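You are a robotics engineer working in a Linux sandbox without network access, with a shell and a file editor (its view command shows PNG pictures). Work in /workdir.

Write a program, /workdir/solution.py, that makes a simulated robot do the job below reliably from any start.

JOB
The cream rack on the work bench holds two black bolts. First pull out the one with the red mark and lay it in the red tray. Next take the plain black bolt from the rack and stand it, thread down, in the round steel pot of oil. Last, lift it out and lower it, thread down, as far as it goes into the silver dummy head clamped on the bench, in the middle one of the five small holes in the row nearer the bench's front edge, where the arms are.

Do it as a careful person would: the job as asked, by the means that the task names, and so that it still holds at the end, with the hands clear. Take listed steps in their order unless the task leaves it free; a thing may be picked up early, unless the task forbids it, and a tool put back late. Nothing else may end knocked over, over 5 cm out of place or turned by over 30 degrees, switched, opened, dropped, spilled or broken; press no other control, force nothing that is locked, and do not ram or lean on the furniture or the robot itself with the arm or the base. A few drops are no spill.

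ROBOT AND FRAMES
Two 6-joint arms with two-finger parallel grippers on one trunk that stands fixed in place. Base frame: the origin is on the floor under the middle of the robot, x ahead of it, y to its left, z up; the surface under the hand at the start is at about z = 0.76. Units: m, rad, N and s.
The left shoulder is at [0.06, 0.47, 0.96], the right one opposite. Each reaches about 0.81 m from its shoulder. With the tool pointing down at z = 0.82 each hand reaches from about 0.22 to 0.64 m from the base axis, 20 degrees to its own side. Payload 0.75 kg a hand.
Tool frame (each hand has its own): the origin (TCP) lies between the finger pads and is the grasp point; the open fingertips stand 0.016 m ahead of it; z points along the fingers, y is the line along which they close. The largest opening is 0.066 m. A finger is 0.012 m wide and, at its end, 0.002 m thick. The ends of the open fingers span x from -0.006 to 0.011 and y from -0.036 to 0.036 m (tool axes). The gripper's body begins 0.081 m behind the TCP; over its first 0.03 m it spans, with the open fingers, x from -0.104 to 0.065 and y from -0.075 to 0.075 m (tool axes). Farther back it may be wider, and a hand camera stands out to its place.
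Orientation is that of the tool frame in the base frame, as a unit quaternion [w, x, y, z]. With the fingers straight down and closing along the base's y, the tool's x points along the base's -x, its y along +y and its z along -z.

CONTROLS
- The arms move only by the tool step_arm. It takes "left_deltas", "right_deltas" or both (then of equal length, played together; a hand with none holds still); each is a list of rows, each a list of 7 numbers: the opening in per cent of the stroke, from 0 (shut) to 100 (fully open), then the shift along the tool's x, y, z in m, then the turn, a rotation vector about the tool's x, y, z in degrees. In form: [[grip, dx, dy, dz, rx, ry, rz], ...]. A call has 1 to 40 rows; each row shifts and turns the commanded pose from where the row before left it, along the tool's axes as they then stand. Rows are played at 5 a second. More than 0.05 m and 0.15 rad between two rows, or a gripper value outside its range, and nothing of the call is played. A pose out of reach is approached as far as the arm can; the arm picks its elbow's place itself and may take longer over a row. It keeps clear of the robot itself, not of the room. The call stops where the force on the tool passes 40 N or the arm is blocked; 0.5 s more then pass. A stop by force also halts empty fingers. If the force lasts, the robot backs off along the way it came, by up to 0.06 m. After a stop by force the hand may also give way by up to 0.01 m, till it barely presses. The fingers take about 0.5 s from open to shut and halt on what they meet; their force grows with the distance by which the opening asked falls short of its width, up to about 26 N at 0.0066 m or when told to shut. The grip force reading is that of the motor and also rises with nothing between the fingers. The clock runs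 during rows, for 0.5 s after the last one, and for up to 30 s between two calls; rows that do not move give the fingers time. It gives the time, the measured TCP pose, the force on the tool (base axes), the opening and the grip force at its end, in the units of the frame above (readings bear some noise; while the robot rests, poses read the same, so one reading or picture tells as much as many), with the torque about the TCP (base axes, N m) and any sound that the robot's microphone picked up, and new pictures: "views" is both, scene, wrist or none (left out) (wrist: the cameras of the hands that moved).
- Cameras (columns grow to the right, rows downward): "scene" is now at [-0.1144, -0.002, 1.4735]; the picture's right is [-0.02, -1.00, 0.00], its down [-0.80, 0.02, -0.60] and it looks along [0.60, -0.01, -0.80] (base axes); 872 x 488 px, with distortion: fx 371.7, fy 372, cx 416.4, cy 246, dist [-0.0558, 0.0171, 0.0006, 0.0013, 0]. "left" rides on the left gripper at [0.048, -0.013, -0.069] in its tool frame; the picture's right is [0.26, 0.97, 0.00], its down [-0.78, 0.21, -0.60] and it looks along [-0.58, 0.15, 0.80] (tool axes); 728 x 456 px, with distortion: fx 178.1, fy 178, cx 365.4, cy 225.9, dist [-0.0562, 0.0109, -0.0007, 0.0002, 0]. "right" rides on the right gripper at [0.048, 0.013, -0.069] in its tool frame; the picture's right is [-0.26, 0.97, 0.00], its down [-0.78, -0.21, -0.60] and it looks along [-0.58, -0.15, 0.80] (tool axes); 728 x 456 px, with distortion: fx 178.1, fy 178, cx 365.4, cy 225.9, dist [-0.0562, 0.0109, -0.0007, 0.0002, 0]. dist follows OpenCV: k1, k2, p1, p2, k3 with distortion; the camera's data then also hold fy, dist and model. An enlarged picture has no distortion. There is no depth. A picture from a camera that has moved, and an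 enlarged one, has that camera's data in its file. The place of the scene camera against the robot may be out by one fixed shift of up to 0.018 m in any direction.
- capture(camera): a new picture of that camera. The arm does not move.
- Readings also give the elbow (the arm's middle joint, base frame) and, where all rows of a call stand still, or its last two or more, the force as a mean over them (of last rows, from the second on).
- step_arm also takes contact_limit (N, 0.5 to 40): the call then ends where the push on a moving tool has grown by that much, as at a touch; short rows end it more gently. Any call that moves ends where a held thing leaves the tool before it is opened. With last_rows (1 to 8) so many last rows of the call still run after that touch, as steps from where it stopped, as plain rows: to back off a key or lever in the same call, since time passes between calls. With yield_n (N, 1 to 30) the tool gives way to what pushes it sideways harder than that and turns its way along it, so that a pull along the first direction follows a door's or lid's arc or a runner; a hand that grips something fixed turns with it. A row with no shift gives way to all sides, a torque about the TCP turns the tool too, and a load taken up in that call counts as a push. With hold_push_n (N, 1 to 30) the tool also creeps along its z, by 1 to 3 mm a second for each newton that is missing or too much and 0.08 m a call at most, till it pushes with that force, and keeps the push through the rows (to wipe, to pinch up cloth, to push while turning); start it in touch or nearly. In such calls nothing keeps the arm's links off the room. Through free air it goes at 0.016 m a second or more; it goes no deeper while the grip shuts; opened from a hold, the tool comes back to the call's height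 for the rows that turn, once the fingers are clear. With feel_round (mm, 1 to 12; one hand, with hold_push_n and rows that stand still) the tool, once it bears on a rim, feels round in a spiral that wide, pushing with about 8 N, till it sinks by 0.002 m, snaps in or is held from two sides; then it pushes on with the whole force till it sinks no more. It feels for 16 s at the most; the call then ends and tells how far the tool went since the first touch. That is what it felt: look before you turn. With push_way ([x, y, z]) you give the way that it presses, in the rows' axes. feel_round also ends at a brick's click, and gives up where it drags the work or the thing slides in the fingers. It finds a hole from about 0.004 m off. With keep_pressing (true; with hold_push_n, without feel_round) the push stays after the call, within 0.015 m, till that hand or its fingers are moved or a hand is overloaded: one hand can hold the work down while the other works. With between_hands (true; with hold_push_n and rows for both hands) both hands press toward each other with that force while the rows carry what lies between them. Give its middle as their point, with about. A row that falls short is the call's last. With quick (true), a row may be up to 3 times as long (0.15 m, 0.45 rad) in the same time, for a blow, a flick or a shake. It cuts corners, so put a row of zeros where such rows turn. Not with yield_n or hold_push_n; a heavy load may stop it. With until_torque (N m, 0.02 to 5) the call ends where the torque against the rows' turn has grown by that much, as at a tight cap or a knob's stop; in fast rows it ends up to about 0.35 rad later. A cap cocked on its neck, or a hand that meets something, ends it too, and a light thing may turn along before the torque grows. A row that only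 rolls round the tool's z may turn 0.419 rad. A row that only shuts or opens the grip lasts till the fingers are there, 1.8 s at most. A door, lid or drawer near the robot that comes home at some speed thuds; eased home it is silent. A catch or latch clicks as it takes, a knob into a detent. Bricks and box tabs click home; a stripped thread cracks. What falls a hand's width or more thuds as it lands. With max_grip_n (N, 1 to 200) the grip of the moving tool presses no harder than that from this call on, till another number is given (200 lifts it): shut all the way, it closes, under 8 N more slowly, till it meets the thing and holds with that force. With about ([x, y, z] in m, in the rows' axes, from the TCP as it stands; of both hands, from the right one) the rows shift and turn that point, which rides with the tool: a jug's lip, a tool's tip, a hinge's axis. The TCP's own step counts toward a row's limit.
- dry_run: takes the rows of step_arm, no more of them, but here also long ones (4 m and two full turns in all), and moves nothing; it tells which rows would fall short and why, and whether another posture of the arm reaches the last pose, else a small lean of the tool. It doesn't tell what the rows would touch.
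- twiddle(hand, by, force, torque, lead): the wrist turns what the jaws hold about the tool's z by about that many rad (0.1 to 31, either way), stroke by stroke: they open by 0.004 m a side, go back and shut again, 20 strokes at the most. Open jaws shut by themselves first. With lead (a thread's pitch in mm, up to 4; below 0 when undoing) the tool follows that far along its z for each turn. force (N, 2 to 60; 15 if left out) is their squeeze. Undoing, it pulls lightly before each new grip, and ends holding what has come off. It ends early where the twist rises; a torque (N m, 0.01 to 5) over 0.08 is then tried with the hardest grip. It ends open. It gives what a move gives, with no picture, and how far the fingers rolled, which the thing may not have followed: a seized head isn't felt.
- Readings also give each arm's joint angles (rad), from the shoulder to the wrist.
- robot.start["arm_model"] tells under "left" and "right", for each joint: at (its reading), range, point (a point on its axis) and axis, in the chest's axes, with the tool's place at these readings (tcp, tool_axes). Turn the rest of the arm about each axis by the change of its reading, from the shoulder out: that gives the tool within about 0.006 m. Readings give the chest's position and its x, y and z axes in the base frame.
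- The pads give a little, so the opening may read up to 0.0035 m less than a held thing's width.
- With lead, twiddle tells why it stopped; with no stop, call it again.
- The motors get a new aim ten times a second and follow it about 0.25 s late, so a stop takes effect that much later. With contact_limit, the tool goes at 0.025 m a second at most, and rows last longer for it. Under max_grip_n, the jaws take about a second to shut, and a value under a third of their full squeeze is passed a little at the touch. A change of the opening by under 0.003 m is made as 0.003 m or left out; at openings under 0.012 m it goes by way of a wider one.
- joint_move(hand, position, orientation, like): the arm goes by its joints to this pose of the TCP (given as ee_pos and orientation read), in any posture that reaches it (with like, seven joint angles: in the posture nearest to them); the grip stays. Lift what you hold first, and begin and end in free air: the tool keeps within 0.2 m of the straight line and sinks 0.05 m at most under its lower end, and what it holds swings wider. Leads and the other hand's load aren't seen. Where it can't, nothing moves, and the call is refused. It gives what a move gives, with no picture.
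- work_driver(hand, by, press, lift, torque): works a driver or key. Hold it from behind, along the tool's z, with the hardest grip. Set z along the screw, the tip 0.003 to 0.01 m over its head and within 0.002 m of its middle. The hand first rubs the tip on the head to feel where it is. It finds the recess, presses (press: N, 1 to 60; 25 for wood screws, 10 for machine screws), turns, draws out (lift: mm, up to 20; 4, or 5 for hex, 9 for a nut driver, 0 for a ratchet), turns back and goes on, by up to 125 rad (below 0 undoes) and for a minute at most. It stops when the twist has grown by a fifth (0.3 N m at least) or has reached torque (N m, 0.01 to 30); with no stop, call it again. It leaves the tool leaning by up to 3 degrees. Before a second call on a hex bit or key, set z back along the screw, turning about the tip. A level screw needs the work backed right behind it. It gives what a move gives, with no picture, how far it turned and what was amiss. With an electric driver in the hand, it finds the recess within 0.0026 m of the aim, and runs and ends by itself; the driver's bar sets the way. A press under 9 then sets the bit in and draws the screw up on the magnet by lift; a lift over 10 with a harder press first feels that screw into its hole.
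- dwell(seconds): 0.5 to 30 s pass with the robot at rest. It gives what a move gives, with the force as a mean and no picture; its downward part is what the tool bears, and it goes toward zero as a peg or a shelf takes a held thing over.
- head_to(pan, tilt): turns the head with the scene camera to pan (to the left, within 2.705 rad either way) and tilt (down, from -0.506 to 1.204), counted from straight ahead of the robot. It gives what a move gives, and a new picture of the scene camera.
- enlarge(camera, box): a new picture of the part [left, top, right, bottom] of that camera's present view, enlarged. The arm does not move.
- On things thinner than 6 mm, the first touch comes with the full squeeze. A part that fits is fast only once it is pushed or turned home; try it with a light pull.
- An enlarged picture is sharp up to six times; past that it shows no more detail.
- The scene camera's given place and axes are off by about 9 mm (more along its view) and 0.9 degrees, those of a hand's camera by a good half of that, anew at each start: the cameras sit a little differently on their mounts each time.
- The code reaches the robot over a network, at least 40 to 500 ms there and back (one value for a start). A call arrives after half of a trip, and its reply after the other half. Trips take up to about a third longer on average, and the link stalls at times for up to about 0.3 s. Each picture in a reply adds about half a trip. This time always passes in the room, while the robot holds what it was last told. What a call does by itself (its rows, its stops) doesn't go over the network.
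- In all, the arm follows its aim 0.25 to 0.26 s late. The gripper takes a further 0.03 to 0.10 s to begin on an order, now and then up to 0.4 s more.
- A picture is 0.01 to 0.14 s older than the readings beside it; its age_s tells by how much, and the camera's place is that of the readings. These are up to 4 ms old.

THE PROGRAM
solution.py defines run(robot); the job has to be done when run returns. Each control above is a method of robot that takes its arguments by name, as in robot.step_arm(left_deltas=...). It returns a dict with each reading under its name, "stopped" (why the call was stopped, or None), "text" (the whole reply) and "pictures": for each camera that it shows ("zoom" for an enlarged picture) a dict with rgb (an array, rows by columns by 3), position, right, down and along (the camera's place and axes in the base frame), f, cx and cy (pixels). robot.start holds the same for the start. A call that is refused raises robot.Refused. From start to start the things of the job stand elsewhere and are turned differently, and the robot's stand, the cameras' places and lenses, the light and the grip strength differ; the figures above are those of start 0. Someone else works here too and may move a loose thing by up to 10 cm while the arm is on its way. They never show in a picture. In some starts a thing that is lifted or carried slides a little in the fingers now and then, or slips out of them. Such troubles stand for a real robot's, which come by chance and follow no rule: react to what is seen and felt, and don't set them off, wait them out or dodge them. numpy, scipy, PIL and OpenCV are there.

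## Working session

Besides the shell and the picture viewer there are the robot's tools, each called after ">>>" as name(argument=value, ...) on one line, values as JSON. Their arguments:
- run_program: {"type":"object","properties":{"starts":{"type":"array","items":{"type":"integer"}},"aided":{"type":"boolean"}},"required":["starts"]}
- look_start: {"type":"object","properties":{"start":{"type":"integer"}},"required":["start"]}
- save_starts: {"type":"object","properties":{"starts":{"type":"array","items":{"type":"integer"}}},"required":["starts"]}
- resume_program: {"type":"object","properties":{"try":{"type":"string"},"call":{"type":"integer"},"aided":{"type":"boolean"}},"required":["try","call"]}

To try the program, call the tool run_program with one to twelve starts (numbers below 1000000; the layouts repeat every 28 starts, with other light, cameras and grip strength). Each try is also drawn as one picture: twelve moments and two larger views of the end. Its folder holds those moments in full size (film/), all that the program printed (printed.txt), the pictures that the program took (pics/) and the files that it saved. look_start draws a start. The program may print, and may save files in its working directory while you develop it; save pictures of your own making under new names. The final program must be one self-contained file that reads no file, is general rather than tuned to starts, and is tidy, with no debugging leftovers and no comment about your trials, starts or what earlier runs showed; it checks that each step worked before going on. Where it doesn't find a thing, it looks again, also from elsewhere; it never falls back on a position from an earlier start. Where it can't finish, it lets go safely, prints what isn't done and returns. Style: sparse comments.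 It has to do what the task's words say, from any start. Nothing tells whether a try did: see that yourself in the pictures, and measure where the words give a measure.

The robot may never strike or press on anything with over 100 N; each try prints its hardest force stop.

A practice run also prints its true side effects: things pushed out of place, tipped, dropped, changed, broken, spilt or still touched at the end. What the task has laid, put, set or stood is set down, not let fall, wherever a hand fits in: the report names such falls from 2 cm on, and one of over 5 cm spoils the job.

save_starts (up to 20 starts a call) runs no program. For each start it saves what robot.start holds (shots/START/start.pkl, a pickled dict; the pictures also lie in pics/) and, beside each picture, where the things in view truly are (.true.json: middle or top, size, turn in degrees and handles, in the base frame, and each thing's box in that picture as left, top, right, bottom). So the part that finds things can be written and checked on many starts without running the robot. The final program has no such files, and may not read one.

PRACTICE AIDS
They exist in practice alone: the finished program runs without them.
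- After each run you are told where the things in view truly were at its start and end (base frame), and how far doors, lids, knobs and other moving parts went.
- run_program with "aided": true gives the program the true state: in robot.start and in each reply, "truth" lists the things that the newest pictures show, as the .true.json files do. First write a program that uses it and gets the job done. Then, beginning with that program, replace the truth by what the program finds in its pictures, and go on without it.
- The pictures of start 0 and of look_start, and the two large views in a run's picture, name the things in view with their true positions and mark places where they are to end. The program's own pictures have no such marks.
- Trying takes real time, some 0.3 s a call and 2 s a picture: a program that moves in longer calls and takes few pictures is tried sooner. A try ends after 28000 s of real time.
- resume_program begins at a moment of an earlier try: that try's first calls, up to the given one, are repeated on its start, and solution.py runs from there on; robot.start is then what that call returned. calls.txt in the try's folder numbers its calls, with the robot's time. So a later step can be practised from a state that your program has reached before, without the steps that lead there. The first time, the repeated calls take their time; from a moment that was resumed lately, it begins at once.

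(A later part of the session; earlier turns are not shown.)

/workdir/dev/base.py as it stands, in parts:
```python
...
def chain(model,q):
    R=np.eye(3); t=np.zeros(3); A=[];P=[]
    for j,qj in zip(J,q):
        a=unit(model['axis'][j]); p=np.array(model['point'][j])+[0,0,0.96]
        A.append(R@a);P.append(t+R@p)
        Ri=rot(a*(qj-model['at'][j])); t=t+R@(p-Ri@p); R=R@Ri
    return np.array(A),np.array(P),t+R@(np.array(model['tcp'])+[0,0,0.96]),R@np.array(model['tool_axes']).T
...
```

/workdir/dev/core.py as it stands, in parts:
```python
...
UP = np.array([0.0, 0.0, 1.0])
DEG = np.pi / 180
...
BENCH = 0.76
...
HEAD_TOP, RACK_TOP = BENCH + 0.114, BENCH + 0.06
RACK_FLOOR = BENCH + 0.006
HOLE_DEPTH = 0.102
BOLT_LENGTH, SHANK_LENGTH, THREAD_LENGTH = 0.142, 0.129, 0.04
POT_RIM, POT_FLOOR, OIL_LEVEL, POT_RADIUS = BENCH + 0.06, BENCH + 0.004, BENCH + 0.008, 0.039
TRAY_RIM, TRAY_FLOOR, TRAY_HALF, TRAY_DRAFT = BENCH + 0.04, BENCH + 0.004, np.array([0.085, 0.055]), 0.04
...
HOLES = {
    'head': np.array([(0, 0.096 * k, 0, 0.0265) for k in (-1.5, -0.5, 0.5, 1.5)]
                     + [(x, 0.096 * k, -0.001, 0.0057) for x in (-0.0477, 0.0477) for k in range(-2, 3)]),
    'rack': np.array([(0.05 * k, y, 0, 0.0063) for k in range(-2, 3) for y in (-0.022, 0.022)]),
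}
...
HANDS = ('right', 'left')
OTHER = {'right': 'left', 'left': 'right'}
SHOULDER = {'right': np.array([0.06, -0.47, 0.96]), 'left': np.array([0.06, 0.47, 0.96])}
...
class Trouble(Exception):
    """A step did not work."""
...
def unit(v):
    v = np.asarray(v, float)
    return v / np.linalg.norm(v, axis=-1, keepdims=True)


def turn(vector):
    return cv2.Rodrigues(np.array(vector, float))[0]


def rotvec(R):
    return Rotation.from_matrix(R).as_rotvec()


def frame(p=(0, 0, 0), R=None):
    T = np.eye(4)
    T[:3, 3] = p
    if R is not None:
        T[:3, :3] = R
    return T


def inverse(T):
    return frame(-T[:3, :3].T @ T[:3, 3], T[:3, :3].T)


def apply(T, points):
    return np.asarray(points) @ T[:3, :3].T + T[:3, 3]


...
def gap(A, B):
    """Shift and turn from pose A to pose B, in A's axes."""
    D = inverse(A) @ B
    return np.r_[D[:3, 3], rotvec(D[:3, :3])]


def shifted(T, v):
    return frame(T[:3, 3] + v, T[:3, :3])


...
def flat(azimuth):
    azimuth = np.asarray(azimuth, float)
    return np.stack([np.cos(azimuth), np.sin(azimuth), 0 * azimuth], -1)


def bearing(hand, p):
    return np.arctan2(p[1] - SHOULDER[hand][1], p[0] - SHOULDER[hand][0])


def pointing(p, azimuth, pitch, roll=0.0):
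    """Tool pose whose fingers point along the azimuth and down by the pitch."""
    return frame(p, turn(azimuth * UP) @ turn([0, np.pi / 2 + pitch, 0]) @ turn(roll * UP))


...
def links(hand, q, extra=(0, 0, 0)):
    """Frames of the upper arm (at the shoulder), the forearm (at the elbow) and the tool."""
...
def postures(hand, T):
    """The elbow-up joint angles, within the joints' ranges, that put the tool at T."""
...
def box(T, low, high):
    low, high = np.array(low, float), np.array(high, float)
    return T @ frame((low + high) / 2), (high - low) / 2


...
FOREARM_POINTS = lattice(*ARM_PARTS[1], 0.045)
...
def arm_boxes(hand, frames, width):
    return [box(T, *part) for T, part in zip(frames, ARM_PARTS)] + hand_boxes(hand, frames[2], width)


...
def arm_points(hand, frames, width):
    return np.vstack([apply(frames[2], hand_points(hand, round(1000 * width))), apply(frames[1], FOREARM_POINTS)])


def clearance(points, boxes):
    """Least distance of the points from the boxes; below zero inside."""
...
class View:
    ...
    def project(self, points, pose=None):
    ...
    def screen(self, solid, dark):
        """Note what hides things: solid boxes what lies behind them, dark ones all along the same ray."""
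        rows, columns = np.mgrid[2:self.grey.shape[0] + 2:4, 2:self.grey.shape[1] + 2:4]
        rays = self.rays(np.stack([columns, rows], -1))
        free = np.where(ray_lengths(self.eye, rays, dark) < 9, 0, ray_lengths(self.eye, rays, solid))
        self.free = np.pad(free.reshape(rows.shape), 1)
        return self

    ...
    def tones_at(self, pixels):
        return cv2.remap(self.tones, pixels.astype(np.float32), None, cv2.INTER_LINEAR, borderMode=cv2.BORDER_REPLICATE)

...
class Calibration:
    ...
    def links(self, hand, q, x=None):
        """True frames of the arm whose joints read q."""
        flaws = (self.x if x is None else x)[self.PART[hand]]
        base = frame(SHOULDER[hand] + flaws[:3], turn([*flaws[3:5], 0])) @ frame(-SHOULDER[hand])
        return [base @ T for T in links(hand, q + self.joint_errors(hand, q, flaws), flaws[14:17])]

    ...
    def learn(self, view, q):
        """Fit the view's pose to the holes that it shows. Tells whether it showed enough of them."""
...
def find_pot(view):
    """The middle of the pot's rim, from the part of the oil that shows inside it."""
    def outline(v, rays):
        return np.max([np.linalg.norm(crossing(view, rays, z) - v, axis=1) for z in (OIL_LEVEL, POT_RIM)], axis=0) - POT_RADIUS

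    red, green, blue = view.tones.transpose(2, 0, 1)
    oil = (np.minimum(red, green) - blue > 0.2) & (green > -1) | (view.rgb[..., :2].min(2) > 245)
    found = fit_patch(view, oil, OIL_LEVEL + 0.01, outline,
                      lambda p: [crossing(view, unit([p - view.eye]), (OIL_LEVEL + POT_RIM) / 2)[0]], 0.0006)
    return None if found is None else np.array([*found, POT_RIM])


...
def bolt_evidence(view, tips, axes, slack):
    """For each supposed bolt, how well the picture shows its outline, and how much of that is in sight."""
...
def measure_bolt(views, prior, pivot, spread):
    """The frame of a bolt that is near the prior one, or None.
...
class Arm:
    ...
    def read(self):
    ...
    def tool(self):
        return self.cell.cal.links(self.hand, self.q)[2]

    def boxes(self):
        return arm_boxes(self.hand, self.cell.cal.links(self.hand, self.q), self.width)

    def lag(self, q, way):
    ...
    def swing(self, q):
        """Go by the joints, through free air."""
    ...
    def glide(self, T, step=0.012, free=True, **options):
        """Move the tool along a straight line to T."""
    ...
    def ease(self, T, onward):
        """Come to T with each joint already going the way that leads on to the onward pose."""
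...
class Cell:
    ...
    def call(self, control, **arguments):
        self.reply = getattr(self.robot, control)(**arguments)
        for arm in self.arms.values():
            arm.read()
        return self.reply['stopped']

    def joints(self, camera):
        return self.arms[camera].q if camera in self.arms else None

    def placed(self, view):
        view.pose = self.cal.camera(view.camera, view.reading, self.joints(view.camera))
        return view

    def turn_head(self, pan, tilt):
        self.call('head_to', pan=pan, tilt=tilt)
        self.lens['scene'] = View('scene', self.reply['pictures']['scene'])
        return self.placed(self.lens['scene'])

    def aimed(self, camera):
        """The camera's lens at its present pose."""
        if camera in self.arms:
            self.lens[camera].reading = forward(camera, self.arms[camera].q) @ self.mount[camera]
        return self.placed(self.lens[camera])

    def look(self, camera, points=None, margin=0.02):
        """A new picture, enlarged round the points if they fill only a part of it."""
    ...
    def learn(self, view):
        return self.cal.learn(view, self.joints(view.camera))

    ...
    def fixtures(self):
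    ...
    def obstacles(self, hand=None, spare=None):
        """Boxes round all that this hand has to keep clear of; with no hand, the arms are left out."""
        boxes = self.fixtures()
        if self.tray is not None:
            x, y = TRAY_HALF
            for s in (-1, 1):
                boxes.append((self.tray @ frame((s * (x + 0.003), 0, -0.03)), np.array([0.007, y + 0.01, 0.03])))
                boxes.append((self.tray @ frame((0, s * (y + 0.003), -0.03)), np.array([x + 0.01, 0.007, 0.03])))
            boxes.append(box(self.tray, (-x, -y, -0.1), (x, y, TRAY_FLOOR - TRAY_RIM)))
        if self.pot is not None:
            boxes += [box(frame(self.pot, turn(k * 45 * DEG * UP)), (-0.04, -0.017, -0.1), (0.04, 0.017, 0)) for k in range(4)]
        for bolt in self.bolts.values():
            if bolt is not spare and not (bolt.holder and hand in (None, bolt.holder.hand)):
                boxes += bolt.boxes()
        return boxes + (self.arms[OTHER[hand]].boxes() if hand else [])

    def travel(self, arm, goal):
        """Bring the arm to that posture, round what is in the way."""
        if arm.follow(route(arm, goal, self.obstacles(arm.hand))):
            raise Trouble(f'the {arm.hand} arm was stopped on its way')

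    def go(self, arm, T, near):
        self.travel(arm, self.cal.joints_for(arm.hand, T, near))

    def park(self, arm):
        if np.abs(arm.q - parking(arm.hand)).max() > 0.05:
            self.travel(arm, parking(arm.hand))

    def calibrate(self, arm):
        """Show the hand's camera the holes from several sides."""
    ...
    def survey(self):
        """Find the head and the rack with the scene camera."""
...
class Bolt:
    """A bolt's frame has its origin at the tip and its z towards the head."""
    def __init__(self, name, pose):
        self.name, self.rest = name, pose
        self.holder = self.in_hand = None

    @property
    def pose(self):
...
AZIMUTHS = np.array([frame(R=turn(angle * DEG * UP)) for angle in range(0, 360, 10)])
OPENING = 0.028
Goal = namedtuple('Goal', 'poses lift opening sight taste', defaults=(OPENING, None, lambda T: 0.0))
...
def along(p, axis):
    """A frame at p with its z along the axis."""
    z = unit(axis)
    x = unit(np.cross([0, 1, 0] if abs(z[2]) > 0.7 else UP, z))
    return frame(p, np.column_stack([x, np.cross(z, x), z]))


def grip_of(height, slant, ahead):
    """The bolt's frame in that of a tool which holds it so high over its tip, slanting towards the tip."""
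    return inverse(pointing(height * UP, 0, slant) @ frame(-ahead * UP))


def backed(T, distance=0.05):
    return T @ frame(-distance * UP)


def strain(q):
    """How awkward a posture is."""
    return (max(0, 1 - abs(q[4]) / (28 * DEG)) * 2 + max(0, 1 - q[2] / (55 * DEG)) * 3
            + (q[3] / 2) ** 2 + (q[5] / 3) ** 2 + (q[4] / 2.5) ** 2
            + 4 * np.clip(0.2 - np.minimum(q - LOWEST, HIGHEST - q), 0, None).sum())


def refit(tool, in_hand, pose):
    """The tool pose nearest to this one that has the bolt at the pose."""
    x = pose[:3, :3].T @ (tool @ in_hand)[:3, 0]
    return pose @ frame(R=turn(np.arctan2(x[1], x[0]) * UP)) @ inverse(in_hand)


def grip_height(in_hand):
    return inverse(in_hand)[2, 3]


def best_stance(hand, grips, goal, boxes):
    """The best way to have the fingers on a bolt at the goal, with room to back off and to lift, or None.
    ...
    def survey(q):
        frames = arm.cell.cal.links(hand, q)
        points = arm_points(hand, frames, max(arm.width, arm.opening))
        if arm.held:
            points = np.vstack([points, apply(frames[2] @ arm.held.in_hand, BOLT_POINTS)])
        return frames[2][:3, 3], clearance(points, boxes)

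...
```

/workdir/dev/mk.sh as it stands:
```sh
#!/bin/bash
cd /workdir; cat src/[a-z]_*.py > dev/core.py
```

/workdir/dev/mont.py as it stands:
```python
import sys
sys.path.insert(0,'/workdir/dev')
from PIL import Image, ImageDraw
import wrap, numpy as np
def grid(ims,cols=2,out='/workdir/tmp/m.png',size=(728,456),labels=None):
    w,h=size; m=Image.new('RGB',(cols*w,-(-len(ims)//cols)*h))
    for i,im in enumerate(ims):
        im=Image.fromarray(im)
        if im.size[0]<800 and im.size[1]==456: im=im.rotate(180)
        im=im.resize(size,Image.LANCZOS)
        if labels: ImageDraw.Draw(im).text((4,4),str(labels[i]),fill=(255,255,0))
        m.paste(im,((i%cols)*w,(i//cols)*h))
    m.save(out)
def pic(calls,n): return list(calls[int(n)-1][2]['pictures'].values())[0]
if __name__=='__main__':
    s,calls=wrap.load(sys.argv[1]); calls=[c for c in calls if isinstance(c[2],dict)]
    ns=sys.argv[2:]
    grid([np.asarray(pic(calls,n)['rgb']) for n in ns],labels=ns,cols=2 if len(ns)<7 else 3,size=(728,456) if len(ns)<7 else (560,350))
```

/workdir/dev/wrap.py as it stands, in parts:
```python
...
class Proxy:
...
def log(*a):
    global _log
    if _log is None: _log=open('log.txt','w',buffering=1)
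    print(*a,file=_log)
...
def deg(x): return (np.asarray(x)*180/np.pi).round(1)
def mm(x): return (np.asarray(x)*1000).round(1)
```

```bash
cd /workdir; cat > src/f_job.py <<'E'
# ---------------------------------------------------------------- handling bolts

class Handler(Cell):
    """Finds, picks up, hands over and carries bolts."""

    # Cost, height over the tip, slant, and how far ahead of the TCP the bolt is.
    GRIPS = [(cost, grip_of(height, slant * DEG, ahead)) for cost, height, slant, ahead in (
        (0, 0.064, 30, 0.003), (0, 0.08, 30, 0.002), (0, 0.095, 35, 0.002), (0, 0.107, 35, 0.002), (0, 0.112, 34, 0.005),
        (0.5, 0.066, 45, 0.002), (0.5, 0.085, 50, 0.002), (0.5, 0.1, 50, 0.004),
        (3, 0.064, 25, 0.011), (3, 0.085, 15, 0.011), (3, 0.11, 30, 0.011))]
    HANDOVER_COST = 5.0
    # Spreads for measure_bolt.
    HELD = (0.002, 0.0008, 0.005, 5 * DEG, 0.6 * DEG)
    RESTING = (0.002, 0.002, 0.0006, 1.5 * DEG, 1.5 * DEG)
    ADRIFT = (0.008, 0.008, 0.008, 8 * DEG, 8 * DEG)

    def screened(self, view, spare=None):
        dark = [part for arm in self.arms.values() for part in arm.boxes()]
        dark += [part for bolt in self.bolts.values() if bolt is not spare for part in bolt.boxes()]
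        return view.screen(self.obstacles(None, spare), dark)

    def views_of(self, bolt, *hands):
        self.call('dwell', seconds=0.5)
        ends = apply(bolt.pose, [(0, 0, 0), BOLT_LENGTH * UP])
        return [self.screened(self.look(camera, ends, 0.03), bolt) for camera in ('scene', *hands)]

    def measure(self, bolt, views, spread=RESTING):
        """Correct what is known of the bolt's pose. Tells whether the views show it."""
        if bolt.holder:
            pose = measure_bolt(views, bolt.pose, grip_height(bolt.in_hand), self.HELD)
        else:
            pose = measure_bolt(views, bolt.pose, BOLT_LENGTH / 2, spread)
        if pose is not None and bolt.holder:
            bolt.in_hand = inverse(bolt.holder.tool) @ pose
        elif pose is not None:
            bolt.rest = pose
        return pose is not None

    def rated_grips(self, bolt, goal):
        """For each hand the grips, each with the cost of getting from it to the goal."""
        boxes = self.obstacles(None, bolt)
        direct = {hand: [best_stance(hand, [grip], goal, boxes) for grip in self.GRIPS] for hand in HANDS}

        def cost_by_handover(hand, grip):
            onward = [s.cost for s in direct[OTHER[hand]] if s and abs(grip_height(s.in_hand) - grip_height(grip)) > 0.042]
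            return self.HANDOVER_COST + min(onward, default=4 * self.HANDOVER_COST + 50 * min(0, 0.025 - abs(grip_height(grip) - 0.088)))

        return {hand: [(min(stance.cost if stance else np.inf, cost + cost_by_handover(hand, grip)), grip)
                       for (cost, grip), stance in zip(self.GRIPS, direct[hand])] for hand in HANDS}

    def way_out(self, bolt):
        """The shift that frees a resting bolt."""
        tip, axis = bolt.pose[:3, 3], bolt.pose[:3, 2]
        if axis[2] < 0.55:
            return 0.07 * UP
        on_head = (np.abs(apply(inverse(self.cal.place('head')), tip)[:2]) < (0.1, 0.23)).all()
        return axis * max((HEAD_TOP if on_head else RACK_TOP) + 0.02 - tip[2], 0.03) / axis[2]

    def seize(self, bolt, stance):
        """Look at the bolt from close by, bring the fingers round it and shut them."""
        arm = self.arms[stance.hand]
        arm.grip(OPENING)
        self.go(arm, backed(stance.tool), stance.q)
        expected = bolt.pose
        if not self.measure(bolt, self.views_of(bolt, arm.hand), self.RESTING if bolt.snug else self.ADRIFT):
            bolt.lost = not bolt.holder
            raise Trouble(f'the {bolt.name} bolt is not where it was')
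        T = refit(stance.tool, stance.in_hand, bolt.pose)
        if np.linalg.norm(gap(stance.tool, T) * [1, 1, 1, 0.1, 0.1, 0.1]) > 0.012:
            raise Trouble(f'the {bolt.name} bolt has moved by {np.linalg.norm(gap(expected, bolt.pose)[:3]):.3f} m')
        for tolerance in (0.002, 0.003, 0.004):
            if arm.ease(backed(T, 0.04), backed(T, 0.03)) or arm.glide(T):
                raise Trouble(f'the {arm.hand} hand was stopped before the {bolt.name} bolt')
            if np.linalg.norm(arm.tool[:3, 3] - T[:3, 3]) < tolerance:
                break
            arm.glide(backed(T, 0.04))
        else:
            raise Trouble(f'the {arm.hand} hand does not get to the {bolt.name} bolt')
        pose = bolt.pose
        arm.grip(0)
        if not 0.006 < arm.width < 0.0125:
            self.withdraw(arm)
            raise Trouble(f'the {arm.hand} hand did not close on the shank of the {bolt.name} bolt')
        if bolt.holder:
            self.release(bolt)
        tip, axis = (inverse(arm.tool) @ pose)[:3, [3, 2]].T
        bolt.in_hand = frame(tip * [1, 0, 1], turn([0, np.arctan2(axis[0], axis[2]), 0]))
        bolt.holder, arm.held, bolt.snug = arm, bolt, False

    def release(self, bolt, opening=OPENING):
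        arm = bolt.holder
        bolt.let_go()
        arm.grip(opening)

    def withdraw(self, arm, opening=OPENING):
        if arm.opening < opening:
            arm.grip(opening)
        arm.glide(backed(arm.tool))

    def pick_up(self, bolt, goal):
        grips, source = self.rated_grips(bolt, goal), Goal([(0, bolt.pose)], self.way_out(bolt))
        stances = [best_stance(hand, grips[hand], source, self.obstacles(None, bolt)) for hand in HANDS]
        stance = min(filter(None, stances), key=lambda s: s.cost, default=None)
        if stance is None:
            raise Trouble(f'no hand can get at the {bolt.name} bolt')
        self.park(self.arms[OTHER[stance.hand]])
        self.seize(bolt, stance)
        if bolt.holder.glide(shifted(bolt.holder.tool, source.lift), step=0.008):
            raise Trouble(f'the {bolt.name} bolt does not come free')

    def hand_over(self, bolt, goal):
        giver, taker = bolt.holder, self.arms[OTHER[bolt.holder.hand]]
        across = flat(np.sign(SHOULDER[taker.hand][1]) * 80 * DEG)
        grips = [(cost, grip) for cost, grip in self.rated_grips(bolt, goal)[taker.hand]
                 if abs(grip_height(grip) - grip_height(bolt.in_hand)) > 0.03]
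        boxes, plans = self.obstacles(None, bolt), []
        for x, y in ((0.38, 0), (0.36, 0.06), (0.36, -0.06)):
            place = [(0, frame((x, y, POT_RIM + 0.06)))]
            offer = best_stance(giver.hand, [(0, bolt.in_hand)], Goal(place, 0 * UP, taste=lambda T: -30 * unit(T[:3, 2] * [1, 1, 0]) @ across), boxes)
            giver_boxes = offer and arm_boxes(giver.hand, links(giver.hand, offer.q), giver.width)
            take = offer and best_stance(taker.hand, grips, Goal(place, 0 * UP), boxes + giver_boxes)
            if take:
                plans.append((offer.cost + take.cost, offer, take))
        if not plans:
            raise Trouble(f'the {bolt.name} bolt cannot be handed over')
        _, offer, take = min(plans, key=lambda plan: plan[0])
        self.park(taker)
        self.go(giver, offer.tool, offer.q)
        self.check_hold(bolt)
        self.seize(bolt, take._replace(tool=refit(take.tool, take.in_hand, bolt.pose)))
        self.withdraw(giver)
        self.park(giver)

    def check_hold(self, bolt):
        views = self.views_of(bolt, bolt.holder.hand)
        if not self.measure(bolt, views):
            raise Trouble(f'the {bolt.name} bolt does not show in the {bolt.holder.hand} hand')
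        return views

    def carry(self, bolt, goal_now, look_again):
        """Bring the bolt over its goal, and see both from there. Gives the tool's pose at the goal."""
        for _ in range(10):
            goal = goal_now()
            if not bolt.holder:
                self.pick_up(bolt, goal)
            arm = bolt.holder
            stance = best_stance(arm.hand, [(0, bolt.in_hand)], goal, self.obstacles(None, bolt))
            if stance is None:
                self.hand_over(bolt, goal)
                continue
            self.park(self.arms[OTHER[arm.hand]])
            self.go(arm, shifted(stance.tool, goal.lift), stance.q)
            self.check_hold(bolt)
            look_again()
            planned = stance.tool @ stance.in_hand
            pose = min((pose for _, pose in goal_now().poses), key=lambda p: np.linalg.norm(p[:3, 3] - planned[:3, 3]))
            T = refit(stance.tool, bolt.in_hand, pose)
            if np.linalg.norm(gap(stance.tool, T) * [1, 1, 1, 0.1, 0.1, 0.1]) < 0.008:
                return T
        raise Trouble(f'the {bolt.name} bolt cannot be brought to its place')

    def steady(self, bolt, T, tolerance):
        """Bring the held bolt down to where it is with the tool at T, its ends within the tolerance."""
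        arm = bolt.holder
        ends = apply(bolt.in_hand, [(0, 0, 0), 0.07 * UP])
        for _ in range(6):
            if arm.ease(T, shifted(T, -0.012 * UP)):
                raise Trouble(f'the {arm.hand} arm was stopped')
            miss = apply(arm.tool, ends) - apply(T, ends)
            if np.linalg.norm(miss * [1, 1, 0.4], axis=1).max() < tolerance:
                break


# ---------------------------------------------------------------- the job

class Job(Handler):

    def prepare(self):
        for arm in self.arms.values():
            arm.swing(arm.q)
            self.park(arm)
        self.survey()
        for arm in self.arms.values():
            self.calibrate(arm)
            self.park(arm)
        self.find_bolts()
        self.find('tray')
        self.find('pot')

    def find_bolts(self):
        """Find the two bolts in the rack and tell them apart by the red band on one head."""
        holes = apply(self.cal.place('rack'), HOLES['rack'][:, :3])
        tips = holes + (RACK_FLOOR - RACK_TOP) * UP
        self.bolts = {}
        for view in self.outlooks(np.vstack([holes, tips + BOLT_LENGTH * UP])):
            self.learn(view)
            found = []
            for _ in range(2):
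                view.screen(self.fixtures(), [part for bolt in found for part in bolt.boxes()])
                evidence, sight = bolt_evidence(view, tips, np.tile(UP, (len(tips), 1)), 0.002)
                best = np.argmax(evidence - 0.25 * sight)
                if evidence[best] > max(0.4 * sight[best], 3):
                    found.append(Bolt('', frame(tips[best])))
            redness = [band_redness(view, bolt.pose) for bolt in found]
            if len(found) == 2 and max(redness) > 0.3 > min(redness):
                for bolt, red in zip(found, redness):
                    bolt.name, bolt.snug = 'red-marked' if red > 0.3 else 'plain', True
                    self.bolts[bolt.name] = bolt
                return
        raise Trouble('the rack does not show one red-marked and one plain bolt')

    def outlooks(self, points):
        """Ever new views of the points: as things stand, with the arms aside, and from the hands."""
        middle = np.mean(points, axis=0)
        yield self.look('scene', points, 0.03)
        for arm in self.arms.values():
            self.park(arm)
        for pan in (0.3, -0.3, 0.0):
            self.turn_head(pan, 0.85)
            yield self.look('scene', points, 0.03)
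        for y, arm in itertools.product((0, -0.18, 0.18), self.arms.values()):
            p = np.array([min(middle[0], 0.45), middle[1] + y, 1.04])
            q = min(postures(arm.hand, pointing(p, bearing(arm.hand, p), 55 * DEG)), key=strain, default=None)
            if not arm.held and q is not None and strain(q) < 3:
                self.travel(arm, q)
                self.call('dwell', seconds=0.5)
                view = self.look(arm.hand)
                self.park(arm)
                yield view

    def find(self, name):
        """Find the tray or the pot: first where it was last seen, then anywhere on the bench."""
        last, finder = getattr(self, name), {'tray': find_tray, 'pot': find_pot}[name]
        views = self.outlooks([(x, y, BENCH) for x in (0.2, 0.55) for y in (-0.4, 0.45)])
        if last is not None:
            views = itertools.chain([self.look('scene', last[:3, 3] - 0.02 * UP, 0.14)], views)
        for view in views:
            dark = [part for thing in (*self.arms.values(), *self.bolts.values()) for part in thing.boxes()]
            found = finder(view.screen(self.fixtures(), dark))
            if found is not None:
                return setattr(self, name, found)
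        raise Trouble(f'the {name} is not in sight')

    def sight_of(self, point):
        return self.aimed('scene').eye, point

    def tray_goal(self):
        poses = [(abs(swerve) / 30 + 150 * (rise - 0.007),
                  self.tray @ frame((TRAY_FLOOR - TRAY_RIM + rise) * UP, turn((swerve + end) * DEG * UP))
                  @ frame((-0.073, 0, 0), turn([0, 84 * DEG, 0])))
                 for swerve in (-15, 0, 15) for end in (0, 180) for rise in (0.007, 0.013)]
        return Goal(poses, 0.05 * UP, 0.018, self.sight_of(self.tray[:3, 3]))

    def pot_goal(self):
        return Goal([(0, frame((*self.pot[:2, 3], POT_FLOOR)))], 0.075 * UP, sight=self.sight_of(self.pot[:3, 3]))

    def hole(self):
        """The frame at the mouth of the middle hole in the head's front row."""
        head = self.cal.place('head')
        middles = [head @ frame((x, y, 0)) for x, y, _, radius in HOLES['head'] if y == 0 and radius < 0.01]
        return min(middles, key=lambda T: T[0, 3])

    def hole_goal(self):
        hole = self.hole()
        eye, mouth = self.sight_of(hole[:3, 3])
        view = unit((mouth - eye) * [1, 1, 0])
        poses = [(cost, hole @ frame(-depth * UP)) for cost, depth in ((0, 0.09), (2, 0.086))]
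        return Goal(poses, 0.115 * UP, sight=(eye, mouth), taste=lambda T: 4 * (1 - abs(T[:3, 1] @ view)))

    def lay_in_tray(self):
        bolt = self.bolts['red-marked']
        T = self.carry(bolt, self.tray_goal, lambda: self.find('tray'))
        arm = bolt.holder
        self.steady(bolt, shifted(T, 0.04 * UP), 0.002)
        if arm.glide(T, step=0.008) or np.linalg.norm(arm.tool[:3, 3] - T[:3, 3]) > 0.006:
            raise Trouble('the red-marked bolt does not go down into the tray')
        self.release(bolt, 0.018)
        self.withdraw(arm, 0.018)
        arm.glide(shifted(arm.tool, 0.04 * UP))
        bolt.rest = along(bolt.rest[:3, 3] * [1, 1, 0] + (TRAY_FLOOR + 0.005) * UP, unit(bolt.rest[:3, 2] * [1, 1, 0]) + 0.035 * UP)
        self.confirm(bolt, self.in_tray, (0.002, 0.012, 0.005, DEG, 10 * DEG))

    def in_tray(self, bolt):
        ends = apply(inverse(self.tray) @ bolt.pose, [(0, 0, 0), BOLT_LENGTH * UP])
        return (np.abs(ends[:, :2]) < TRAY_HALF + 0.003).all() and (ends[:, 2] < -0.015).all()

    def confirm(self, bolt, test, spread):
        """See that the released bolt is where it should be."""
        for view in self.outlooks(apply(bolt.pose, [(0, 0, 0), BOLT_LENGTH * UP])):
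            if self.measure(bolt, [self.screened(view, bolt)], spread):
                if test(bolt):
                    return
                raise Trouble(f'the {bolt.name} bolt did not stay in its place')
        bolt.lost = True
        raise Trouble(f'the {bolt.name} bolt does not show where it was let go')

    def stand_in_pot(self):
        bolt = self.bolts['plain']
        T = self.carry(bolt, self.pot_goal, lambda: self.find('pot'))
        arm = bolt.holder
        if arm.glide(shifted(T, 0.025 * UP), step=0.008):
            raise Trouble('the plain bolt does not go down into the pot')
        self.steady(bolt, shifted(T, 0.012 * UP), 0.0008)
        if arm.glide(shifted(T, -0.0025 * UP), step=0.003, free=False) or bolt.pose[2, 3] > POT_FLOOR + 0.005:
            raise Trouble("the plain bolt does not reach the pot's floor")
        self.release(bolt, 0.016)
        self.call('dwell', seconds=1.5)
        self.withdraw(arm)
        self.confirm(bolt, self.in_pot, (0.003, 0.003, 0.0006, 3 * DEG, 3 * DEG))
        bolt.snug = True

    def in_pot(self, bolt):
        tip = bolt.pose[:3, 3]
        return np.linalg.norm(tip[:2] - self.pot[:2, 3]) < POT_RADIUS + 0.005 and tip[2] < POT_FLOOR + 0.01

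    def set_in_head(self):
        bolt = self.bolts['plain']
        T = self.carry(bolt, self.hole_goal, lambda: None)
        arm = bolt.holder

        def at(depth):
            return refit(T, bolt.in_hand, self.hole() @ frame(-depth * UP))

        def tip():
            return apply(inverse(self.hole()), bolt.pose[:3, 3])

        for _ in range(8):
            self.steady(bolt, at(-0.008), 0.0006)
            views = self.views_of(bolt, arm.hand)
            for view in views:
                self.learn(view)
            if not self.measure(bolt, views):
                raise Trouble('the plain bolt does not show over the hole')
            if np.linalg.norm(tip()[:2]) < 0.001 and tip()[2] > 0.002:
                if not arm.glide(at(0.008), step=0.003, free=False) and tip()[2] < -0.004:
                    break
                arm.glide(at(-0.015))
        else:
            raise Trouble('the plain bolt does not find the hole')
        room = clearance(arm_points(arm.hand, (None, np.eye(4), at(0.08)), OPENING)[:-len(FOREARM_POINTS)], self.fixtures())
        depth = min(0.08 + room - 0.002, HOLE_DEPTH)
        for stage in (0.04, 0.07, depth):
            if arm.glide(at(stage), step=0.005, free=False) or tip()[2] > 0.007 - stage:
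                raise Trouble('the plain bolt sticks in the hole')
        self.release(bolt)
        self.call('dwell', seconds=1)
        self.withdraw(arm, 0.036)
        self.park(arm)
        bolt.rest = self.hole() @ frame(-HOLE_DEPTH * UP)
        self.confirm(bolt, self.in_hole, (0.0005, 0.0005, 0.01, 0.5 * DEG, 0.5 * DEG))

    def in_hole(self, bolt):
        top = apply(inverse(self.hole()) @ bolt.pose, BOLT_LENGTH * UP)
        return np.linalg.norm(top[:2]) < 0.005 and top[2] < BOLT_LENGTH - HOLE_DEPTH + 0.004
E
python - <<'E'
p='/workdir/src/b_see.py'; s=open(p).read()
s=s.replace("""    return None if found is None else np.array([*found, POT_RIM])""","""    return None if found is None else frame((*found, POT_RIM))""")
s=s.replace('''"""The middle of the pot's rim, from''','''"""The frame in the middle of the pot's rim, from''')
s=s.rstrip()+'''


def band_redness(view, pose):
    """How red the side of the bolt's head is."""
    band = apply(pose, 0.0075 * flat(np.linspace(0, 2 * np.pi, 48))[:, None] + np.linspace(0.133, 0.139, 4)[:, None] * UP)
    facing = (band - apply(pose, 0.136 * UP)) @ unit(view.eye - pose[:3, 3]) > 0
    red, green, blue = view.tones_at(view.project(band))[facing].T
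    return np.percentile(red - np.maximum(green, blue), 70)


'''
open(p,'w').write(s)
p='/workdir/src/d_cell.py'; s=open(p).read()
s=s.replace("box(frame(self.pot, turn(k * 45 * DEG * UP)), (-0.04, -0.017, -0.1), (0.04, 0.017, 0)) for k in range(4)]","box(self.pot @ spin, (-0.04, -0.014, -0.1), (0.04, 0.014, 0)) for spin in AZIMUTHS[:18:3]]")
s=s.replace('''            arm.read()
        return self.reply['stopped']
''','''            arm.read()
        for arm in self.arms.values():
            if arm.held and arm.width < 0.005:
                bolt = arm.held
                bolt.let_go()
                bolt.lost = True
                raise Trouble(f'the {bolt.name} bolt slipped out of the {arm.hand} hand')
        return self.reply['stopped']
''')
s=s.replace("if bolt is not spare and not (bolt.holder and hand in (None, bolt.holder.hand)):","if bolt is not spare and not (bolt.holder and hand in (None, bolt.holder.hand)):")
open(p,'w').write(s)
p='/workdir/src/e_plan.py'; s=open(p).read()
s=s.replace('''        self.holder = self.in_hand = None
''','''        self.holder = self.in_hand = None
        self.snug = self.lost = False
''')
s=s.replace('''    def boxes(self):
        return [box(self.pose, (-r, -r, low), (r, r, BOLT_LENGTH)) for r, low in ((0.007, 0), (0.009, SHANK_LENGTH - 0.01))]
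''','''    def let_go(self):
        self.rest = self.pose
        self.holder.held = None
        self.holder = None

    def boxes(self):
        parts = [] if self.lost else [(0.007, 0), (0.009, SHANK_LENGTH - 0.01)]
        return [box(self.pose, (-r, -r, low), (r, r, BOLT_LENGTH)) for r, low in parts]
''')
open(p,'w').write(s)
E
cat > dev/trace.py <<'E'
"""Dev only: logs what the job does, against the truth where there is one."""
import core, wrap, traceback, time
from core import *
from wrap import log, mm, deg
def truth(c,b):
    t=getattr(c,'_truth',{}).get('red-marked reject bolt' if b.name.startswith('red') else 'head bolt')
    return '' if not t else 'truth(#%d) %s tilt %s'%(t[0],mm(t[1]['centre']),t[1]['tilt'])
def hook(cls,name,after,before=None):
    f=getattr(cls,name)
    def g(self,*a,**k):
        if before: before(self,*a,**k)
        r=f(self,*a,**k)
        if after: after(self,r,*a,**k)
        return r
    setattr(cls,name,g)
def N(c): return '#%d'%c.robot.n
def bs(b): return '%s centre %s tilt %s'%(b.name,mm(apply(b.pose,0.071*UP)),deg(np.arccos(np.clip(b.pose[2,2],-1,1))))+(' grip h %s slant %s ahead %s y %s'%(mm(grip_height(b.in_hand)),deg(np.arcsin(-b.in_hand[2,2])),mm(apply(b.in_hand,grip_height(b.in_hand)*UP)[2]),mm(b.in_hand[1,3])) if b.holder else '')
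def install(M=core):
    def seen(c,r,*a,**k):
        c.__dict__.setdefault('_truth',{}).update({x['name']:(c.robot.n,x) for x in c.robot.last.get('truth',[])})
    hook(M.Cell,'look',seen)
    def mv(tag):
        def f(a,r,T,*x,**k):
            s=''
            if a.held: s='tip miss %s'%mm(apply(a.tool,a.held.in_hand[:3,3])-apply(T,a.held.in_hand[:3,3]))
            log(N(a.cell),'  ',tag,a.hand,mm(a.tool[:3,3]),'miss',mm(a.tool[:3,3]-T[:3,3]),deg(rotvec(a.tool[:3,:3]@T[:3,:3].T)),s,'F',a.force.round(),r or '')
        return f
    hook(M.Arm,'glide',mv('glide')); hook(M.Arm,'ease',mv('ease'))
    hook(M.Arm,'grip',lambda a,r,o,**k:log(N(a.cell),'  grip',a.hand,o,'->',a.width))
    hook(M.Cell,'travel',lambda c,r,a,q:log(N(c),'  travel',a.hand,deg(a.q).round(),mm(a.tool[:3,3]).round()))
    hook(M.Cell,'learn',lambda c,r,v:log(N(c),'  learn',v.camera,r) if not r or c.bolts else None)
    hook(M.Handler,'measure',lambda c,r,b,*a,**k:log(N(c),'measure',r,np.round(M.measure_bolt.last,1),bs(b),truth(c,b)))
    hook(M.Handler,'seize',lambda c,r,b,s:log(N(c),'seized',bs(b)),lambda c,b,s:log(N(c),'seize',s.hand,'cost %.1f'%s.cost,'h',mm(grip_height(s.in_hand)),'slant',deg(np.arcsin(-s.in_hand[2,2])),'az',deg(np.arctan2(s.tool[1,2],s.tool[0,2])),deg(s.q).round()))
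    hook(M.Job,'find',lambda c,r,n:log(N(c),'found',n,mm(getattr(c,n)[:2,3]),deg(np.arctan2(getattr(c,n)[1,0],getattr(c,n)[0,0])),[(x[0],x[1]['centre'],x[1]['yaw']) for k,x in c._truth.items() if k in ('red parts tray','steel oil pot') and n in k]))
    hook(M.Job,'find_bolts',lambda c,r:log(N(c),'bolts',[bs(b) for b in c.bolts.values()],'places',c.cal.x[:8]))
    for n in ('hand_over','pick_up','lay_in_tray','stand_in_pot','set_in_head'):
        hook(M.Job,n,None,lambda c,*a,n=n:log(N(c),'==',n,'t',c.reply['t']))
    br=M.band_redness
    def f(*a): r=br(*a); log('redness',round(float(r),2)); return r
    M.band_redness=f
    init=M.Trouble.__init__
    def tr(self,*a): init(self,*a); log('TROUBLE',*a) if 'out of reach' not in a[0] else None
    M.Trouble.__init__=tr
E
cat > solution.py <<'E'
import sys; sys.path.insert(0,'/workdir/dev')
import wrap, core, importlib.util as u
sp=u.spec_from_file_location('tr','/workdir/dev/trace.py'); tr=u.module_from_spec(sp); sp.loader.exec_module(tr); tr.install()
def run(robot):
    j=core.Job(wrap.Proxy(robot))
    j.prepare(); j.lay_in_tray(); j.stand_in_pot(); j.set_in_head(); print('done')
E
mv dev/trace.py dev/tracing.py; cat > solution.py <<'E'
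import sys; sys.path.insert(0,'/workdir/dev')
import wrap, core, tracing
tracing.install()
def run(robot):
    j=core.Job(wrap.Proxy(robot))
    j.prepare(); j.lay_in_tray(); j.stand_in_pot(); j.set_in_head(); print('done')
E
bash dev/mk.sh; python -c "
import sys; sys.path.insert(0,'dev'); import core"; python -m pyflakes dev/core.py 2>&1 | head
```

```text
python3.13: No module named pyflakes
```

>>> run_program(starts=[0], aided=true)

```text
start 0: the program crashed; ended at 216 s after 92 calls; force stops 0; side effects: none; picture: runs/018_start0/film.png
truly, at the start (base frame, m): red-marked reject bolt middle [0.55, -0.312, 0.837], turned 48.0 degrees; reject tray top [0.302, 0.04, 0.764], turned -42.0 degrees; head bolt middle [0.5, -0.268, 0.837], turned -90.0 degrees; steel oil pot middle [0.335, -0.163, 0.79], turned -160.0 degrees; black run-in button middle [0.515, -0.402, 0.836], slid to -0.0 (shut 0.0, open 0.004); green run-out button middle [0.515, -0.462, 0.836], slid to -0.0 (shut 0.0, open 0.004); red parts tray middle [0.302, 0.04, 0.78], turned -42.0 degrees; bolt rack middle [0.6, -0.29, 0.79], turned -90.0 degrees; main switch middle [0.655, -0.432, 0.844], turned to 90.0 degrees (shut 0.0, open 90.0); dummy head on the bench middle [0.63, 0.033, 0.843], turned -90.0 degrees; probe tool zero button middle [0.518, 0.403, 1.016], slid to -0.0 (shut 0.0, open 0.004)
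truly, at the end (base frame, m): red-marked reject bolt middle [0.276, 0.021, 0.771], turned -142.0 degrees; reject tray top [0.302, 0.04, 0.764], turned -42.0 degrees; head bolt middle [0.5, -0.268, 0.837], turned -90.0 degrees; steel oil pot middle [0.335, -0.163, 0.79], turned -160.0 degrees; probe tool zero button middle [0.518, 0.403, 1.016], slid to -0.0 (shut 0.0, open 0.004); probe tool slide switch middle [0.518, 0.447, 1.016], slid to 0.0 (shut 0.0, open 0.012); multi-probe tool middle [0.531, 0.535, 0.973], turned -90.0 degrees; right seat foot middle [0.52, 0.391, 0.89], slid to -0.0 (shut 0.0, open 0.003); fourth probe middle [0.52, 0.439, 0.845], slid to -0.0 (shut 0.0, open 0.014); black run-in button middle [0.515, -0.402, 0.836], slid to -0.0 (shut 0.0, open 0.004); green run-out button middle [0.515, -0.462, 0.836], slid to -0.0 (shut 0.0, open 0.004); fifth probe middle [0.52, 0.343, 0.845], slid to -0.0 (shut 0.0, open 0.014); third probe middle [0.52, 0.535, 0.845], slid to -0.0 (shut 0.0, open 0.014); second probe middle [0.52, 0.631, 0.845], slid to -0.0 (shut 0.0, open 0.014); main switch middle [0.655, -0.432, 0.844], turned to 90.0 degrees (shut 0.0, open 90.0)
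truly, parts that move: black run-in button slides from 0 (shut) to 4 (open) mm: -0 at the start, -0 to -0 on the way, -0 at the end; green run-out button slides from 0 (shut) to 4 (open) mm: -0 at the start, -0 to -0 on the way, -0 at the end; main switch turns from 0 (shut) to 90 (open) degrees: 90 at the start, 90 to 90 on the way, 90 at the end; probe tool zero button slides from 0 (shut) to 4 (open) mm: -0 at the start, -0 to -0 on the way, -0 at the end; probe tool slide switch slides from 0 (shut) to 12 (open) mm: 0 at the start, 0 to 0 on the way, 0 at the end; right seat foot slides from 0 (shut) to 3 (open) mm: -0 at the start, -0 to -0 on the way, -0 at the end; fourth probe slides from 0 (shut) to 14 (open) mm: -0 at the start, -0 to -0 on the way, -0 at the end; third probe slides from 0 (shut) to 14 (open) mm: -0 at the start, -0 to -0 on the way, -0 at the end
Traceback (most recent call last):
  File "solution.py", line 6, in run
    j.prepare(); j.lay_in_tray(); j.stand_in_pot(); j.set_in_head(); print('done')
                 ~~~~~~~~~~~~~^^
  File "/workdir/dev/tracing.py", line 12, in g
    r=f(self,*a,**k)
  File "/workdir/dev/core.py", line 1371, in lay_in_tray
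    self.confirm(bolt, self.in_tray, (0.002, 0.012, 0.005, DEG, 10 * DEG))
    ~~~~~~~~~~~~^^^^^^^^^^^^^^^^^^^^^^^^^^^^^^^^^^^^^^^^^^^^^^^^^^^^^^^^^^
  File "/workdir/dev/core.py", line 1385, in confirm
    raise Trouble(f'the {bolt.name} bolt does not show where it was let go')
core.Trouble: the red-marked bolt does not show where it was let go
```

```bash
cd /workdir; cat runs/018_start0/log.txt | cut -c1-230
```

```text
#2   travel right [ 12. -29. 111.  -0.  89.   0.] [ 291. -420. 1099.]
#4   travel left [-12. -29. 111.  -0.  89.  -0.] [ 291.  419. 1098.]
#9   travel right [39. 12. 80.  0. 83.  0.] [ 399. -194. 1034.]
#12   travel right [ 43.  -0. 100.  -7.  66. -30.] [ 365. -214. 1013.]
#15   travel right [34. 21. 77. 18. 45. 12.] [ 517. -114. 1023.]
#18   travel right [ 60.   7. 112. -80.  32.  88.] [ 402. -100. 1001.]
#21   travel right [44.  5. 85.  2. 80. 44.] [ 354. -176. 1055.]
#24   travel right [ 12. -29. 111.  -0.  89.   0.] [ 285. -418. 1098.]
#25   travel left [-45.  22.  64.   0.  88.   0.] [ 405.  126. 1035.]
#28   travel left [-48.   9.  89.   6.  69.  31.] [ 372.  147. 1015.]
#31   travel left [-38.  31.  61. -16.  50. -15.] [ 521.   45. 1027.]
#34   travel left [-62.  16. 100.  73.  31. -80.] [ 396.   21. 1008.]
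#37   travel left [-49.  16.  70.  -2.  84. -44.] [ 362.  105. 1058.]
#40   travel left [-12. -29. 111.   0.  89.   0.] [ 289.  422. 1099.]
redness 0.03
redness 0.54
#41 bolts ['plain centre [ 498.1 -268.5  837. ] tilt 0.0', 'red-marked centre [ 547.9 -312.7  837. ] tilt 0.0'] places [ 0.6293  0.0439  0.8741 -0.0042  0.598  -0.2909  0.82   -0.0047]
#42 found tray [302.3  40.9] -42.1 [(39, [0.302, 0.04, 0.78], -42.0)]
#43 found pot [ 332.5 -162.5] 0.0 [(43, [0.335, -0.163, 0.79], -160.0)]
#43 == lay_in_tray t 76.0
#43 == pick_up t 76.0
#43 seize right cost 3.3 h 114.8 slant 34.0 az 70.0 [  -0.   30.  100.   73.   55. -119.]
#44   grip right 0.028 -> 0.0281
#45   travel right [  -5.   25.  103.   67.   58. -116.] [ 533. -356.  909.]
#48 measure True [18.5 30. ] red-marked centre [ 547.5 -312.2  836.8] tilt 0.7 truth(#48) [ 550. -312.  837.] tilt 0
#49    ease right [ 535.8 -348.9  903.3] miss [ 1.4 -1.   0.8] [-0.  -0.1  0.1]  F [-14.  -0.   4.] 
#50    glide right [ 544.8 -317.3  880.8] miss [-1.  -0.7  0.4] [-0.1 -0.1  0.1]  F [-15.  -2.   4.] 
#51   grip right 0 -> 0.0087
#51 seized red-marked centre [ 547.7 -312.2  836.8] tilt 0.8 grip h 115.1 slant 34.0 ahead 3.9 y 0.0
#52    glide right [ 545.2 -317.3  951.9] miss [-0.5 -0.3 -2.9] [-0.3  0.3  0.4] tip miss [-1.1 -0.8 -2.9] F [  0.   0. -10.] 
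#54   travel right [52. 47. 63. 28. 70. 84.] [331.  14. 842.]
#57 measure True [21.5 32. ] red-marked centre [298.3  44.6 834.9] tilt 84.8 grip h 116.0 slant 33.5 ahead 2.6 y 1.3 truth(#57) [299.  44. 834.] tilt 85
#58 found tray [301.8  40.6] -42.0 [(58, [0.302, 0.04, 0.78], -42.0)]
#59    ease right [330.2  13.2 829.6] miss [-2.3  1.4 -2.7] [0.3 0.1 0.2] tip miss [-2.6  1.2 -2.1] F [ -8. -11.   2.] 
#60    ease right [332.   10.2 831.6] miss [-0.5 -1.5 -0.7] [-0.5  0.2 -0.1] tip miss [-0.3 -1.5 -1.1] F [-2. -5.  4.] 
#61    glide right [334.1  13.8 795. ] miss [1.6 2.  2.7] [ 0.5 -0.4 -0.1] tip miss [1.9 2.3 2.8] F [4. 5. 4.] 
#62   grip right 0.018 -> 0.0179
#63    glide right [352.3  -2.4 841.7] miss [ 1.2 -0.4  3.5] [ 0.6 -0.  -0.1]  F [-2. -1. -8.] 
#64    glide right [353.3  -3.2 881.8] miss [ 1.  -0.8  0.1] [-0.3 -0.3 -0.4]  F [-0. -1. -9.] 
#65 measure False [0.9 2. ] red-marked centre [302.   44.1 771.5] tilt 88.0 truth(#65) [276.  21. 771.] tilt 88
#66   travel right [ 13. -29. 111.  -0.  89.   0.] [ 287. -417. 1097.]
#68 measure False [0.7 2. ] red-marked centre [302.   44.1 771.5] tilt 88.0 truth(#68) [276.  21. 771.] tilt 88
#70 measure False [0. 0.] red-marked centre [302.   44.1 771.5] tilt 88.0 truth(#70) [276.  21. 771.] tilt 88
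#72 measure False [0.9 2. ] red-marked centre [302.   44.1 771.5] tilt 88.0 truth(#72) [276.  21. 771.] tilt 88
#73   travel right [65. 19. 75.  0. 51. -0.] [ 304.   39. 1036.]
#76   travel right [ 12. -29. 111.   0.  89.  -0.] [ 287. -418. 1096.]
#76 measure False [0. 0.] red-marked centre [302.   44.1 771.5] tilt 88.0 truth(#75) [276.  21. 771.] tilt 88
#77   travel left [-60.   4.  96.  -0.  45.  -0.] [ 297.   41. 1041.]
#80   travel left [-12. -30. 111.   0.  89.  -0.] [ 287.  421. 1098.]
#80 measure False [0. 0.] red-marked centre [302.   44.1 771.5] tilt 88.0 truth(#79) [276.  21. 771.] tilt 88
#81   travel right [ 54. -10. 112.  -0.  43.   0.] [ 302. -140. 1035.]
#84   travel right [ 12. -29. 110.   0.  89.  -0.] [ 288. -418. 1099.]
#84 measure False [0. 0.] red-marked centre [302.   44.1 771.5] tilt 88.0 truth(#83) [276.  21. 771.] tilt 88
#85   travel left [-68.  41.  37.  -0.  66.   0.] [ 295. -139. 1044.]
#88   travel left [-12. -30. 111.   0.  89.  -0.] [ 286.  422. 1098.]
#88 measure False [0. 0.] red-marked centre [302.   44.1 771.5] tilt 88.0 truth(#87) [276.  21. 771.] tilt 88
#89   travel left [-46. -23. 124.   0.  44.  -0.] [ 297.  223. 1038.]
#92   travel left [-12. -30. 111.  -0.  89.   0.] [ 288.  421. 1100.]
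#92 measure False [0. 0.] red-marked centre [302.   44.1 771.5] tilt 88.0 truth(#91) [276.  21. 771.] tilt 88
TROUBLE the red-marked bolt does not show where it was let go
```

```bash
cd /workdir; python dev/mont.py 018_start0 41 42 57 65 68 75
```

```text
(no output)
```

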